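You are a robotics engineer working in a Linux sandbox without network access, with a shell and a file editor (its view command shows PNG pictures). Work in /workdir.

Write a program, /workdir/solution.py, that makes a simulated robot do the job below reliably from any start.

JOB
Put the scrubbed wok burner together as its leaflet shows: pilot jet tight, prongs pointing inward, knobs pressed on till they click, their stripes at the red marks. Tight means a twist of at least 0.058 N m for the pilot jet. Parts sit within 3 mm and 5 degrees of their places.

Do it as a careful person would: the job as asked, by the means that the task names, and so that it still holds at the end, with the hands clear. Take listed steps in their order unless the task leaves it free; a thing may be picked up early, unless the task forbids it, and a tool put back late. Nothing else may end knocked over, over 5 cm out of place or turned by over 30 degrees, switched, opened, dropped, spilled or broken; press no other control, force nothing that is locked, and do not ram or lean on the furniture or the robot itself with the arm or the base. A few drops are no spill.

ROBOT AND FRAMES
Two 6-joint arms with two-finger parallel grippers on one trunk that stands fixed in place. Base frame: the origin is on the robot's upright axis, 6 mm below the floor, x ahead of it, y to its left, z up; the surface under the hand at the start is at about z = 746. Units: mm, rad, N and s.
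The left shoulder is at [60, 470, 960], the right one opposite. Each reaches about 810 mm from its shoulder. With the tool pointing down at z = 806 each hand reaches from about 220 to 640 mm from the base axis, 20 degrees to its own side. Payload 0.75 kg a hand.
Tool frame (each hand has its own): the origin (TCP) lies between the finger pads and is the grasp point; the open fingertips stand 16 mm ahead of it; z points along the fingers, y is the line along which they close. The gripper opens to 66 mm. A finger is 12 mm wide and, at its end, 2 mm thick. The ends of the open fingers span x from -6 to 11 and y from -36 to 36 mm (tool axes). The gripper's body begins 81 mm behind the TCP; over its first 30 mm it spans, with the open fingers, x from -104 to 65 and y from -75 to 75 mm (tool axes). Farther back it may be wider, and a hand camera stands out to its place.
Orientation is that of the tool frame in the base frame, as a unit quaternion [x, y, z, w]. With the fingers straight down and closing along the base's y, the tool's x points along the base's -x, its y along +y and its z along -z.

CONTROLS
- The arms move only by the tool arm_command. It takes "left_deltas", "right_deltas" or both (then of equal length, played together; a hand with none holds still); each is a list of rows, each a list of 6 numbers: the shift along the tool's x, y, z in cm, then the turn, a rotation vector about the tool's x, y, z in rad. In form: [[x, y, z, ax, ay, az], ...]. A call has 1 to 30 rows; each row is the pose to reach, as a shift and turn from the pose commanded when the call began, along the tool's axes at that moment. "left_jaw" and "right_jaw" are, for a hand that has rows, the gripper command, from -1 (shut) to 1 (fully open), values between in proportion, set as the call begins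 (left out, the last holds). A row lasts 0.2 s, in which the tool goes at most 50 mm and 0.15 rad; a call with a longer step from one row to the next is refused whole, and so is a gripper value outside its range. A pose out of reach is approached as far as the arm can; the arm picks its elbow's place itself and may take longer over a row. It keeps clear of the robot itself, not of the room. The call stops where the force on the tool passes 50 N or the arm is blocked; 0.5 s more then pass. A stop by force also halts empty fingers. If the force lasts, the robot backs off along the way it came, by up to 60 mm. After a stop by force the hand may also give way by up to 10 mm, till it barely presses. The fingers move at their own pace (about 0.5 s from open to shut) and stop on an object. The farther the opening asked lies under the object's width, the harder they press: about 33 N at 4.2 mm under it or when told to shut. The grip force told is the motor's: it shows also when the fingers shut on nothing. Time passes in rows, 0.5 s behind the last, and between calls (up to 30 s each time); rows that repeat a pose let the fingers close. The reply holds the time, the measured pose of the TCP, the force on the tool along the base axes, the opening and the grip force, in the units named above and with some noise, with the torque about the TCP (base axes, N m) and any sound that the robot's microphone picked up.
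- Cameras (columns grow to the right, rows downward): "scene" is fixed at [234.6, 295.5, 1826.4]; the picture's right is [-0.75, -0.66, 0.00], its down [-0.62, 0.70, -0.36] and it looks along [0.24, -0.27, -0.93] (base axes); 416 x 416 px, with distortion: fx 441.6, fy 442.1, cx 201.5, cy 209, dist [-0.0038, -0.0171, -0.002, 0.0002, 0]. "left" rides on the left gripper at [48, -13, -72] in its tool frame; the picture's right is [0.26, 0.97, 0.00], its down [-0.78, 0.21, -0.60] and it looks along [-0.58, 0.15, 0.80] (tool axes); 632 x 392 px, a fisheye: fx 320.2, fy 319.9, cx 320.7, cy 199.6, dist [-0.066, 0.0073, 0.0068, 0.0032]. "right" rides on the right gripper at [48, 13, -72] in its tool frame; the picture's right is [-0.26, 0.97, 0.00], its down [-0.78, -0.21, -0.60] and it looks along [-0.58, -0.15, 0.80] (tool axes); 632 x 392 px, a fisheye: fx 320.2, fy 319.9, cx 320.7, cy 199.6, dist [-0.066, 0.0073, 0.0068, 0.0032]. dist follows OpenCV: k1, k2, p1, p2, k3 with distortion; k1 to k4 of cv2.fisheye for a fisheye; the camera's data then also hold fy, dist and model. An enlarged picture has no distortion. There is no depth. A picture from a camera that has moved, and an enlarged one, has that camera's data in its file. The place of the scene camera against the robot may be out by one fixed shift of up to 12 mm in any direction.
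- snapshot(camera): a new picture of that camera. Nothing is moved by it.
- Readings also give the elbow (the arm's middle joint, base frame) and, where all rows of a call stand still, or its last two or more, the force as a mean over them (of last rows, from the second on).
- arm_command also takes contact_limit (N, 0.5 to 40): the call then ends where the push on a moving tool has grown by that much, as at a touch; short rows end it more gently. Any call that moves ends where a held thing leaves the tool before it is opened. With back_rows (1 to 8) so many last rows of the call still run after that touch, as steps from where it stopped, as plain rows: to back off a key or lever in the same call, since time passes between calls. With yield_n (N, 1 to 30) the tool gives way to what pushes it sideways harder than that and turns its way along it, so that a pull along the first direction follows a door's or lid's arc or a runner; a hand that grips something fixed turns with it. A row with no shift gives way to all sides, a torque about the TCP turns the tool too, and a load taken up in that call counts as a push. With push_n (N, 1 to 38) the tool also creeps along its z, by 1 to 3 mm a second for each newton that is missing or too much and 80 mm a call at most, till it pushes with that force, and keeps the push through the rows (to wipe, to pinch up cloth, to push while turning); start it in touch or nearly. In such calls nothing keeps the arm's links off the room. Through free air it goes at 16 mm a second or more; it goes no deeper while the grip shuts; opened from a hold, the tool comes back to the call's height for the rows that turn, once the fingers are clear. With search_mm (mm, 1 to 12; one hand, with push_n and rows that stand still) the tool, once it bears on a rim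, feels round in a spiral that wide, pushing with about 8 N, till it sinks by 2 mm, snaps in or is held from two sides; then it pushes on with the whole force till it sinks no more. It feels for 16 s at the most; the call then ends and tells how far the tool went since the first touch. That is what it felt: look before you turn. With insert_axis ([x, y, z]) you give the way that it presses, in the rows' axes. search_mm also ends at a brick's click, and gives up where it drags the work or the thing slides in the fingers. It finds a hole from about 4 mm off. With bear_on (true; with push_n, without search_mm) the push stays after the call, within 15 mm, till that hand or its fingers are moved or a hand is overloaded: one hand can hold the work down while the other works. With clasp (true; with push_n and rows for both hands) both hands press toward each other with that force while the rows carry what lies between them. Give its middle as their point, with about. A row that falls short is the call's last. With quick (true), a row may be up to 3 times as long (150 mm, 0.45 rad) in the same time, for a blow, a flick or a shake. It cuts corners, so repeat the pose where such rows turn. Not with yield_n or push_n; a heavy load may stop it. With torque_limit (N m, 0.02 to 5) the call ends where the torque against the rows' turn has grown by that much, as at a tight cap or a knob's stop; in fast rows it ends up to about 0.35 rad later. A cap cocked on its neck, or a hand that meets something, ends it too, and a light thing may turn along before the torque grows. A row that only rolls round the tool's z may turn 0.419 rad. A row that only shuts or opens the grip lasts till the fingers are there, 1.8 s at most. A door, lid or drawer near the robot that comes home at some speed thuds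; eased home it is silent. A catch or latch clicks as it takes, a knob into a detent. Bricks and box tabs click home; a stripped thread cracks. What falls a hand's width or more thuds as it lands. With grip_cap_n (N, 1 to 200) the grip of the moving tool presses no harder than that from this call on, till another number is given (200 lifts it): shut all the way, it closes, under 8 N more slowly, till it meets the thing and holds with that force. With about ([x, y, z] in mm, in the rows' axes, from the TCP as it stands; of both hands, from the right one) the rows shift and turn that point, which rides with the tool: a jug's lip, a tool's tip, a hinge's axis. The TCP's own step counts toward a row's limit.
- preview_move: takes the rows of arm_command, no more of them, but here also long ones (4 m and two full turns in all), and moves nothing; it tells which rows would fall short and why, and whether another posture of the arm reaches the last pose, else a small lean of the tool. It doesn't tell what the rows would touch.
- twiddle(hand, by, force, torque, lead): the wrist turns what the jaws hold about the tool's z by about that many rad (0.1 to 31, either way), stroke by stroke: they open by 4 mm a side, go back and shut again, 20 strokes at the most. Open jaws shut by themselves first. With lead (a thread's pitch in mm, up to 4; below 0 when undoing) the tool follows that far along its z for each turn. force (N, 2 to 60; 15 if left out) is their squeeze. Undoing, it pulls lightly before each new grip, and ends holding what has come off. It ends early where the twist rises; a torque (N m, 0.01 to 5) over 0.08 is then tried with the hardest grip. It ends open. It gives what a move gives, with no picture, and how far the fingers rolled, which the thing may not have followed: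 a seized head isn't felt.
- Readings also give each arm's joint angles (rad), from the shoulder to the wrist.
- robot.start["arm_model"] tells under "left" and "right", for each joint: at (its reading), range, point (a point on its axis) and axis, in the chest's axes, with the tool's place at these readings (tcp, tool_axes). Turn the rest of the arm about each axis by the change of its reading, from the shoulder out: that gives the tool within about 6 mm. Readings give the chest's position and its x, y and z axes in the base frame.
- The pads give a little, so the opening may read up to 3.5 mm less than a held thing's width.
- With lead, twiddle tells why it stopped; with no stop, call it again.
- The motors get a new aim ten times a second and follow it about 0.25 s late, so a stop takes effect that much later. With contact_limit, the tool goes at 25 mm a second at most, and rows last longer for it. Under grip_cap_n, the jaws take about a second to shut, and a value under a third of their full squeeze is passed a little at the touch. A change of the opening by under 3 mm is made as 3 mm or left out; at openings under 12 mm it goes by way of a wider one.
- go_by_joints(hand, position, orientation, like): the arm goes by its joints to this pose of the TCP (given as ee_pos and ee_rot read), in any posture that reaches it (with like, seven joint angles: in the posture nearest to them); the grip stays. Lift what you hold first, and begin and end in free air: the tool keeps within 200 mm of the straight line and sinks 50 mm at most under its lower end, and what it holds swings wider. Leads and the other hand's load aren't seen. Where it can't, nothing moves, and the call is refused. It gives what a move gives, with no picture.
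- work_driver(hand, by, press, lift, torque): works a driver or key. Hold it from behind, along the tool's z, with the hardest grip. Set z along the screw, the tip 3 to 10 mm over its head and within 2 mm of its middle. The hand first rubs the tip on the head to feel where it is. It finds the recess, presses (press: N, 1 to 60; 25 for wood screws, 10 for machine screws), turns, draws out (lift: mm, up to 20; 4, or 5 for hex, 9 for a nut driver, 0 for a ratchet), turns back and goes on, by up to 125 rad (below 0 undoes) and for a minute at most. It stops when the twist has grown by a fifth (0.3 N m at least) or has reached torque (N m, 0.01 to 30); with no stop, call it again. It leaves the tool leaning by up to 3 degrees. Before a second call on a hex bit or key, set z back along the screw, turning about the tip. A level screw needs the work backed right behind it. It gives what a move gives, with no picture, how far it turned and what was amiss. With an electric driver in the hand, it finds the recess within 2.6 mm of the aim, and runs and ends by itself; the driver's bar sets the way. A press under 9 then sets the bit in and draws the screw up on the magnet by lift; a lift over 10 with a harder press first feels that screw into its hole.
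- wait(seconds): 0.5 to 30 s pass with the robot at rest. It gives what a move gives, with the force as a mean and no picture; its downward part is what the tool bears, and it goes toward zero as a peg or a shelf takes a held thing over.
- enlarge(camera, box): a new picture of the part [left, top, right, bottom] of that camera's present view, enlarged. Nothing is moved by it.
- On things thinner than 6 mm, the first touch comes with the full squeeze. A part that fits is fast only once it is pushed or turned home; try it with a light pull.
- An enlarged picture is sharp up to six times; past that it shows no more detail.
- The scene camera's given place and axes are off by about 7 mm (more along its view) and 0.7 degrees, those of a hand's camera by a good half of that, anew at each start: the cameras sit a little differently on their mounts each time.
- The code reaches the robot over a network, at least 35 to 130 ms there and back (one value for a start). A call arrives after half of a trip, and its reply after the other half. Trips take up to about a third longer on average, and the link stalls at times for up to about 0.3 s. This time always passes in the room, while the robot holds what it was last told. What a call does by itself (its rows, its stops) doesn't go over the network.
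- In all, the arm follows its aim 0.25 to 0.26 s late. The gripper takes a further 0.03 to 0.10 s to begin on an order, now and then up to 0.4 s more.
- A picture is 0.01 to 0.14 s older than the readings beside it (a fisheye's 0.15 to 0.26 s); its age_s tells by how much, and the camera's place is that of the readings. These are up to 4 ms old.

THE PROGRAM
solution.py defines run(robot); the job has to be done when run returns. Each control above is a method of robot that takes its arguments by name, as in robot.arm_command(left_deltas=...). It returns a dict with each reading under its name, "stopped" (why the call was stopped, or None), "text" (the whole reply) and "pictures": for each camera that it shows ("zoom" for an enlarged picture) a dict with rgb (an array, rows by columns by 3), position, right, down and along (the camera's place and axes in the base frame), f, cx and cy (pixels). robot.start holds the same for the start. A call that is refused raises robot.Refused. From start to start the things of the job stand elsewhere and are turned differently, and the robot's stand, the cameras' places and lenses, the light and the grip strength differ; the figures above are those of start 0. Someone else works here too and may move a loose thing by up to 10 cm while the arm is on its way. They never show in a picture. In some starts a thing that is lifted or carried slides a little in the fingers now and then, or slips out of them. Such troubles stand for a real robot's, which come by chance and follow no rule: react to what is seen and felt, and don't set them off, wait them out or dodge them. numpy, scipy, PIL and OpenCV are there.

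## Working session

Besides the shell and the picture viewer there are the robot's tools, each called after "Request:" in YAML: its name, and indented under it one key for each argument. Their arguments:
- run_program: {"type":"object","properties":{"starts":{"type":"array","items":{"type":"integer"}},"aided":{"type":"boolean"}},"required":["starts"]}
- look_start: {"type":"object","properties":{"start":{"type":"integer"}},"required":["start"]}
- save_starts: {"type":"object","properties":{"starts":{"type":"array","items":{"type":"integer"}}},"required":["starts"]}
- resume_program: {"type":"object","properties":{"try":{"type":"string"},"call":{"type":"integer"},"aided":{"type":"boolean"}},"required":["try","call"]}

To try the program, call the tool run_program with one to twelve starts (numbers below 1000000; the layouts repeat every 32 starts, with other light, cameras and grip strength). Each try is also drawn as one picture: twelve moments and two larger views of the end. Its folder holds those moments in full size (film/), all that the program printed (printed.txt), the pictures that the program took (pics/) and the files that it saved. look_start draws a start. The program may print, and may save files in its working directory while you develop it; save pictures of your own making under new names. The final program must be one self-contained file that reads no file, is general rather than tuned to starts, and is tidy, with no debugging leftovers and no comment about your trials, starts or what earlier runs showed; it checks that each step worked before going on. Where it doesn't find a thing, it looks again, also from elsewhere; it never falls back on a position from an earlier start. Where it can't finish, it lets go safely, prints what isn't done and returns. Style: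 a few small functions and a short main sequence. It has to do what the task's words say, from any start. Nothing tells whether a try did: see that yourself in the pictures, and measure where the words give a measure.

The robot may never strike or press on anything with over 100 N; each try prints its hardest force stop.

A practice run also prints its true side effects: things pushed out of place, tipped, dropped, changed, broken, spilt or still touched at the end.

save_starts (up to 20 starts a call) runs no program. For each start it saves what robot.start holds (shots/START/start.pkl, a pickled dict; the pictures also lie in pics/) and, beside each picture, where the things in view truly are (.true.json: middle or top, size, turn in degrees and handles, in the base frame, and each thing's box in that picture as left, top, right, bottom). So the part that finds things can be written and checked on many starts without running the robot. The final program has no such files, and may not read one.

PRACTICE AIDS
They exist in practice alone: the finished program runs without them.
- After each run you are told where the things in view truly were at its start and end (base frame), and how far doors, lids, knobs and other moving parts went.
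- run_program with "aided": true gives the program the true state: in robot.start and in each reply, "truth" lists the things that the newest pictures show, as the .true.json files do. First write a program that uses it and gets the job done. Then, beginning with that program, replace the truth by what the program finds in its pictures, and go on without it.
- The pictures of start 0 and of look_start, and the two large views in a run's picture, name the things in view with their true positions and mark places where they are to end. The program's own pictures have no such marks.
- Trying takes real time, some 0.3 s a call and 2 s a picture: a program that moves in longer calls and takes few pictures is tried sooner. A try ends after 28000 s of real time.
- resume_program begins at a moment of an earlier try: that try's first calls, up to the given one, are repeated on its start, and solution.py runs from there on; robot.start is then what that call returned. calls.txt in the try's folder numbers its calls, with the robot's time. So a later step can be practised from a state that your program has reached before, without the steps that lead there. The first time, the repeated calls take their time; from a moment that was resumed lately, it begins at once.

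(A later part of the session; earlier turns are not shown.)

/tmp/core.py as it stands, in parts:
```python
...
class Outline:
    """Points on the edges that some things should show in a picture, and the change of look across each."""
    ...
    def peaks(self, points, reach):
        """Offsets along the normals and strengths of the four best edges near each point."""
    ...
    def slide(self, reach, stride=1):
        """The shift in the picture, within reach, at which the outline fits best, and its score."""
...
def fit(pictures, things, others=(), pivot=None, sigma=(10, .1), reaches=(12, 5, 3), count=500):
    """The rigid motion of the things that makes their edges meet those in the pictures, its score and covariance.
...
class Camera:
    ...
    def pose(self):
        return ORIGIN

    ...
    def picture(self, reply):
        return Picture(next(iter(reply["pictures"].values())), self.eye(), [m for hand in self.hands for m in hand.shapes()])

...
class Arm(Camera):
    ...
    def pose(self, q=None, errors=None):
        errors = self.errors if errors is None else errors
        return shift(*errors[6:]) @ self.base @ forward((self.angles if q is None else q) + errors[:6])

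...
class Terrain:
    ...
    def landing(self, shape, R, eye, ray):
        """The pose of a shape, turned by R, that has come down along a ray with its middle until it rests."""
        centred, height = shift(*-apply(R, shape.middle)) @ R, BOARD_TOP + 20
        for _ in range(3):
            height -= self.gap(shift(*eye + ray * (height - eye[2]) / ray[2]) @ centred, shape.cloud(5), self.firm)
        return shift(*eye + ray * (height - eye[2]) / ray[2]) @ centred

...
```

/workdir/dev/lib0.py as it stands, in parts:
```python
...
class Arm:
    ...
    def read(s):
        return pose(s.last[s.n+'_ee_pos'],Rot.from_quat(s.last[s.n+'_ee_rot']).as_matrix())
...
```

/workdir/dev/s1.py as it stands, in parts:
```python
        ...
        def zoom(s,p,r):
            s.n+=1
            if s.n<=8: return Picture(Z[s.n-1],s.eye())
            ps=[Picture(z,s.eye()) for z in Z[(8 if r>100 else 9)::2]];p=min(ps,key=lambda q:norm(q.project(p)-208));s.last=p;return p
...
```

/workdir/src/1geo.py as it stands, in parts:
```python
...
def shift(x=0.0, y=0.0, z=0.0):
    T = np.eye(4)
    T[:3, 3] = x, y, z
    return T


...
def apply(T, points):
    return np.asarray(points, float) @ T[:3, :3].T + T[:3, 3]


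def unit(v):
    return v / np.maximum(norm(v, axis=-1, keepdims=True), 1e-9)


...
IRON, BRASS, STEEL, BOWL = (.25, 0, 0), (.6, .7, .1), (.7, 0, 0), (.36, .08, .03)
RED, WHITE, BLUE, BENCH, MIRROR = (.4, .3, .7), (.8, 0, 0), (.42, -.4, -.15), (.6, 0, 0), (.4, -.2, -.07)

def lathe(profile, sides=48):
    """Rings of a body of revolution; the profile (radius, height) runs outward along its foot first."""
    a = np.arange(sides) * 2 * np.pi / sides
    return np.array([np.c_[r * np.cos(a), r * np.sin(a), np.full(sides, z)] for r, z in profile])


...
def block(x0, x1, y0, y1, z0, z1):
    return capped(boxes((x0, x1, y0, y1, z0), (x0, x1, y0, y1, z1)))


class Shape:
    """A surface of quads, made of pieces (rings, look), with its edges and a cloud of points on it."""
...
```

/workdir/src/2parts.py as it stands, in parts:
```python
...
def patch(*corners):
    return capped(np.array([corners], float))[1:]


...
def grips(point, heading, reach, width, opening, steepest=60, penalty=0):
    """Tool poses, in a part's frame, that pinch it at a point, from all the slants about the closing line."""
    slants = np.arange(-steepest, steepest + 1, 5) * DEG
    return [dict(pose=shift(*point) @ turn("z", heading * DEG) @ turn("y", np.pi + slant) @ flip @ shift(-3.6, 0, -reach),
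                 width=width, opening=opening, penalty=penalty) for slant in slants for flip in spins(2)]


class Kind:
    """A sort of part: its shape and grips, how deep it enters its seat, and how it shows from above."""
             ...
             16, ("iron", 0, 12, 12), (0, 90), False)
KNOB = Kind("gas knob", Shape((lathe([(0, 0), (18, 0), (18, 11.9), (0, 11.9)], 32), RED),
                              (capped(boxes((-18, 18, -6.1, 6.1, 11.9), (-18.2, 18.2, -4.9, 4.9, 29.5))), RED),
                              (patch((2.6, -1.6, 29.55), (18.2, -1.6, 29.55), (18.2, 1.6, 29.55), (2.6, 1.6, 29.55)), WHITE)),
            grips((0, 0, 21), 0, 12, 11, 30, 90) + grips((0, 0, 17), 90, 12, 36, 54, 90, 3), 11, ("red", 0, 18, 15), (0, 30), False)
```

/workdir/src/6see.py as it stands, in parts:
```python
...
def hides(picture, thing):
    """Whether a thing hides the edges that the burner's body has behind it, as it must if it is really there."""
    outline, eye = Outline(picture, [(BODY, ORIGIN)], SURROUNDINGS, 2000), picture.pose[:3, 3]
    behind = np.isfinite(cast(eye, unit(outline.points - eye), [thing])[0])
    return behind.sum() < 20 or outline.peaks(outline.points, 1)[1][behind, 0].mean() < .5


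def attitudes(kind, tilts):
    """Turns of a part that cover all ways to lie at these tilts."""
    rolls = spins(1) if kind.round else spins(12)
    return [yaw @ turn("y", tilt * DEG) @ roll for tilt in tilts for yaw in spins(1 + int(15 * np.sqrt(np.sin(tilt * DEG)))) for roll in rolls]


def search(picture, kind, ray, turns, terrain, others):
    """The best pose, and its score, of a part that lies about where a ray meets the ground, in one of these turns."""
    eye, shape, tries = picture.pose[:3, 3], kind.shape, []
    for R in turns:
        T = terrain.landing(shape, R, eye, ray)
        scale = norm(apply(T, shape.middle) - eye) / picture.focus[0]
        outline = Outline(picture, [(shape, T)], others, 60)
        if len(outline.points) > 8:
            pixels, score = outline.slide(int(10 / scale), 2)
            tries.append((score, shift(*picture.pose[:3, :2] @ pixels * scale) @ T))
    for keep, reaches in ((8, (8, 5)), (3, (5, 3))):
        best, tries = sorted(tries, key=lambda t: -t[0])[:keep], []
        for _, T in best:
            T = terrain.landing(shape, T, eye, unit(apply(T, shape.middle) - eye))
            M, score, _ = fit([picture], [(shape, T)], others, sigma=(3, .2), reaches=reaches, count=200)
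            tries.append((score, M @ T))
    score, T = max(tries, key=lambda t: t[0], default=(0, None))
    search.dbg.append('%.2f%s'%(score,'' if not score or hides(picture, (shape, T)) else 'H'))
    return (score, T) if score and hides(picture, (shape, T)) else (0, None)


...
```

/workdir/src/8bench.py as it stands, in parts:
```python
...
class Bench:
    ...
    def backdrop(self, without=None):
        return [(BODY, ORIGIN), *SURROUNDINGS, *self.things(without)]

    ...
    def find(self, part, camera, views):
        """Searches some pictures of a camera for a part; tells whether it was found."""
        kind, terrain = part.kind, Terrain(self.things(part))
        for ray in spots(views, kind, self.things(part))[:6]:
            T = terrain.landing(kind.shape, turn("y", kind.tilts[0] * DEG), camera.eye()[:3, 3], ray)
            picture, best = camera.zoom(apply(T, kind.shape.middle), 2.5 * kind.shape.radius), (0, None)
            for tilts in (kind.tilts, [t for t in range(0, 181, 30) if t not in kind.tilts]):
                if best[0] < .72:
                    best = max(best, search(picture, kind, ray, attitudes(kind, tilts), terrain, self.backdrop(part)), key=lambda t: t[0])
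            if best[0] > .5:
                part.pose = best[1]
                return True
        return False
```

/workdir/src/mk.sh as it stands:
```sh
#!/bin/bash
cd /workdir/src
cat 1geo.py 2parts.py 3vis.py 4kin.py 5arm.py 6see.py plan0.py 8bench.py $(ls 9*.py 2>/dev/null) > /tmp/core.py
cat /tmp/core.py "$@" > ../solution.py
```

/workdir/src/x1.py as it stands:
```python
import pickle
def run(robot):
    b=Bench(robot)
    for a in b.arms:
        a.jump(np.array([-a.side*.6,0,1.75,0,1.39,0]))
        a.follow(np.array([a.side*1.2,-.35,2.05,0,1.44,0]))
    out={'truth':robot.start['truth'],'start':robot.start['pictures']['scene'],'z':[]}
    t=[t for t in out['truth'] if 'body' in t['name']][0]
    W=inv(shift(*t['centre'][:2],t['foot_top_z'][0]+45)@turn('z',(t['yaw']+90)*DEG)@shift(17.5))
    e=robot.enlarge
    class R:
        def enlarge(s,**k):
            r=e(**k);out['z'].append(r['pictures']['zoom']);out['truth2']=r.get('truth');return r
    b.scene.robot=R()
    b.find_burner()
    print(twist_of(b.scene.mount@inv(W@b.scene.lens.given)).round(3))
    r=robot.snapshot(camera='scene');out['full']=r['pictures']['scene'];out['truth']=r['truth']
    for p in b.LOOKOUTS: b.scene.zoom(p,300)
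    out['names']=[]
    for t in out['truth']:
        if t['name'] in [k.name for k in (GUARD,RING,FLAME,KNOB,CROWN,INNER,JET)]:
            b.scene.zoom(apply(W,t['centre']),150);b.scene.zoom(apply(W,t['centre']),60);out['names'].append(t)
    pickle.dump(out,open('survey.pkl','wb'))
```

View /workdir/tmp/m.png

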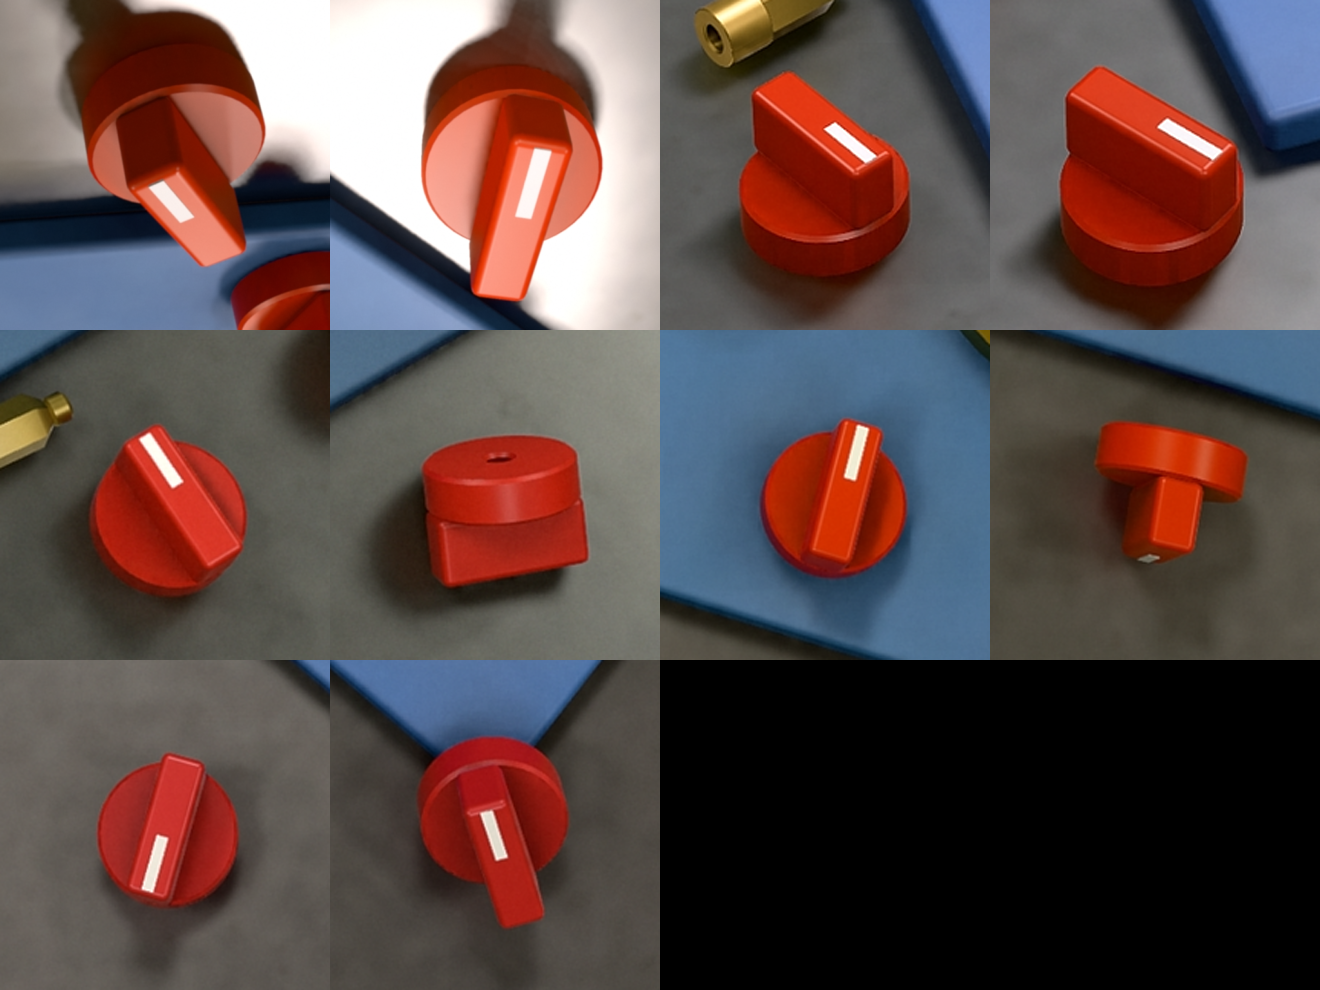

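```bash
cd /workdir/src; python3 - <<'E'
s=open('2parts.py').read()
a=s.index('KNOB = Kind');b=s.index('            grips((0, 0, 21)')
s=s[:a]+'''KNOB = Kind("gas knob", Shape((lathe([(0, 0), (3.4, 0)], 16), (-.5, .3, .5)), (lathe([(3.4, 0), (18, 0), (18, 11.9), (0, 11.9)], 32), RED),
                              (block(-18.6, 18.6, -5.7, 5.7, 11.9, 29.7), RED),
                              (patch((2.6, -1.6, 30), (18, -1.6, 30), (18, 1.6, 30), (2.6, 1.6, 30)), WHITE)),
'''+s[b:]
open('2parts.py','w').write(s)
s=open('1geo.py').read()
s=s.replace("(.4, .3, .7)","(.12, .3, .7)")
open('1geo.py','w').write(s)
s=open('6see.py').read()
a=s.index('def search');s=s[:a]+'''def evidence(picture, thing, others):
    """The length of a thing's edges that a picture shows, less what would be seen by chance."""
    outline = Outline(picture, [thing], others, 5000)
    return outline.weight @ (outline.peaks(outline.points, 2)[1][:, 0] - .35) if len(outline.points) else 0


def search(picture, kind, ray, terrain, others):
    """The score and pose of a part that lies, any way up, about where a ray meets the ground."""
    eye, shape, found = picture.pose[:3, 3], kind.shape, []
    for tilts in (kind.tilts, [t for t in range(0, 181, 30) if t not in kind.tilts]):
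        tries = []
        for R in attitudes(kind, tilts):
            T = terrain.landing(shape, R, eye, ray)
            scale, outline = norm(apply(T, shape.middle) - eye) / picture.focus[0], Outline(picture, [(shape, T)], others, 60)
            if len(outline.points) > 8:
                pixels, score = outline.slide(int(9 / scale), max(1, round(.8 / scale)))
                tries.append((score, shift(*picture.pose[:3, :2] @ pixels * scale) @ T))
        for keep, reaches in ((8, (12, 7)), (3, (5, 3))):
            best, tries = sorted(tries, key=lambda t: -t[0])[:keep], []
            for _, T in best:
                T = terrain.landing(shape, T, eye, unit(apply(T, shape.middle) - eye))
                M, score, _ = fit([picture], [(shape, T)], others, sigma=(3, 3, .7, .15, .15, .15), reaches=reaches, count=200)
                tries.append((score, M @ T))
        found += [(score, T, evidence(picture, (shape, T), others) * (1 if tilts is kind.tilts else .8))
                  for score, T in tries if hides(picture, (shape, T))]
        score, T, _ = max(found, key=lambda t: t[2], default=(0, None, 0))
        search.dbg.append('%.2f'%score)
        if score > .66:
            break
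    return score, T


search.dbg=[]
'''
open('6see.py','w').write(s)
s=open('8bench.py').read()
a=s.index('            picture, best =')
s=s[:a]+'''            picture = camera.zoom(apply(T, kind.shape.middle), 2.5 * kind.shape.radius)
            score, T = search(picture, kind, ray, terrain, self.backdrop(part))
            if score > .5:
                part.pose = T
                return True
        return False


'''
open('8bench.py','w').write(s)
E
./mk.sh x1.py; cd ../dev; time OMP_NUM_THREADS=1 python3 s1.py
```

```text
014_start24|4s|guard 0.90 e1 t0/0|ring 0.91 e2 t0/0|ring 0.93 e2 t0/0|knob 0.60/0.60 e9 t14/0|
  0.66* 0.50 0.34 0.22 S 0.47 0.47 0.00 0.00 0.00 0.00 0.37 0.44 0.36 0.36 0.33 0.33|gas knob MISSING|crown 0.92 e2 t0/0|burner 0.94 e1 t0/0|jet 0.81 e2 t90/90
014_start3|4s|guard 0.83 e2 t0/0|ring 0.64/0.64 e2 t0/0|ring 0.90 e2 t0/0|knob 0.64/0.64 e1 t3/0|knob 0.44/0.73 e3 t123/122|crown 0.88 e1 t0/0|burner 0.75 e1 t0/0|jet 0.65/0.65 e2 t94/90
015_start11|4s|guard 0.85 e2 t0/0|ring 0.74 e2 t0/0|ring 0.90 e2 t12/12|knob 0.68 e1 t2/0|knob 0.66 e1 t2/0|crown 0.91 e2 t0/0|burner 0.80 e1 t0/0|jet 0.73 e1 t89/90
015_start13|4s|guard 0.86 e2 t0/0|ring 0.83 e2 t0/0|ring 0.86 e1 t0/0|knob 0.62/0.62 e1 t2/0|knob 0.35/0.77 e2 t90/90|crown 0.88 e2 t1/0|burner 0.76 e1 t0/0|jet 0.82 e1 t90/92
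015_start17|3s|guard 0.82 e1 t0/0|ring 0.86 e1 t0/0|ring 0.90 e1 t0/0|knob 0.68 e0 t31/31|knob 0.71 e1 t26/24|crown 0.89 e1 t1/0|burner 0.73 e1 t0/0|jet 0.80 e1 t90/90
015_start2|4s|guard 0.88 e2 t0/0|ring 0.78 e2 t0/0|ring 0.90 e2 t0/0|knob 0.64/0.64 e2 t2/0|knob 0.60/0.60 e2 t34/37|crown 0.88 e1 t1/0|burner 0.71 e1 t0/0|jet 0.89 e1 t91/90
015_start29|3s|guard 0.87 e1 t0/0|ring 0.74 e1 t12/13|ring 0.80 e1 t0/0|knob 0.65/0.65 e2 t1/0|knob 0.69 e1 t3/0|crown 0.88 e0 t1/0|burner 0.67 e1 t1/0|jet 0.74 e1 t92/90
015_start30|4s|guard 0.84 e3 t0/0|ring 0.87 e4 t0/0|ring 0.93 e3 t0/0|knob 0.74 e4 t30/29|knob 0.75 e4 t30/27|crown 0.91 e2 t0/0|burner 0.88 e2 t0/0|jet 0.87 e3 t90/90
015_start9|4s|guard 0.86 e2 t0/0|ring 0.90 e1 t0/0|ring 0.89 e1 t0/0|knob 0.70 e1 t35/34|knob 0.66/0.66 e2 t2/0|crown 0.88 e1 t1/0|burner 0.76 e1 t0/0|jet 0.73 e2 t90/90
real	2m14.726s
user	2m10.279s
sys	0m5.180s
```

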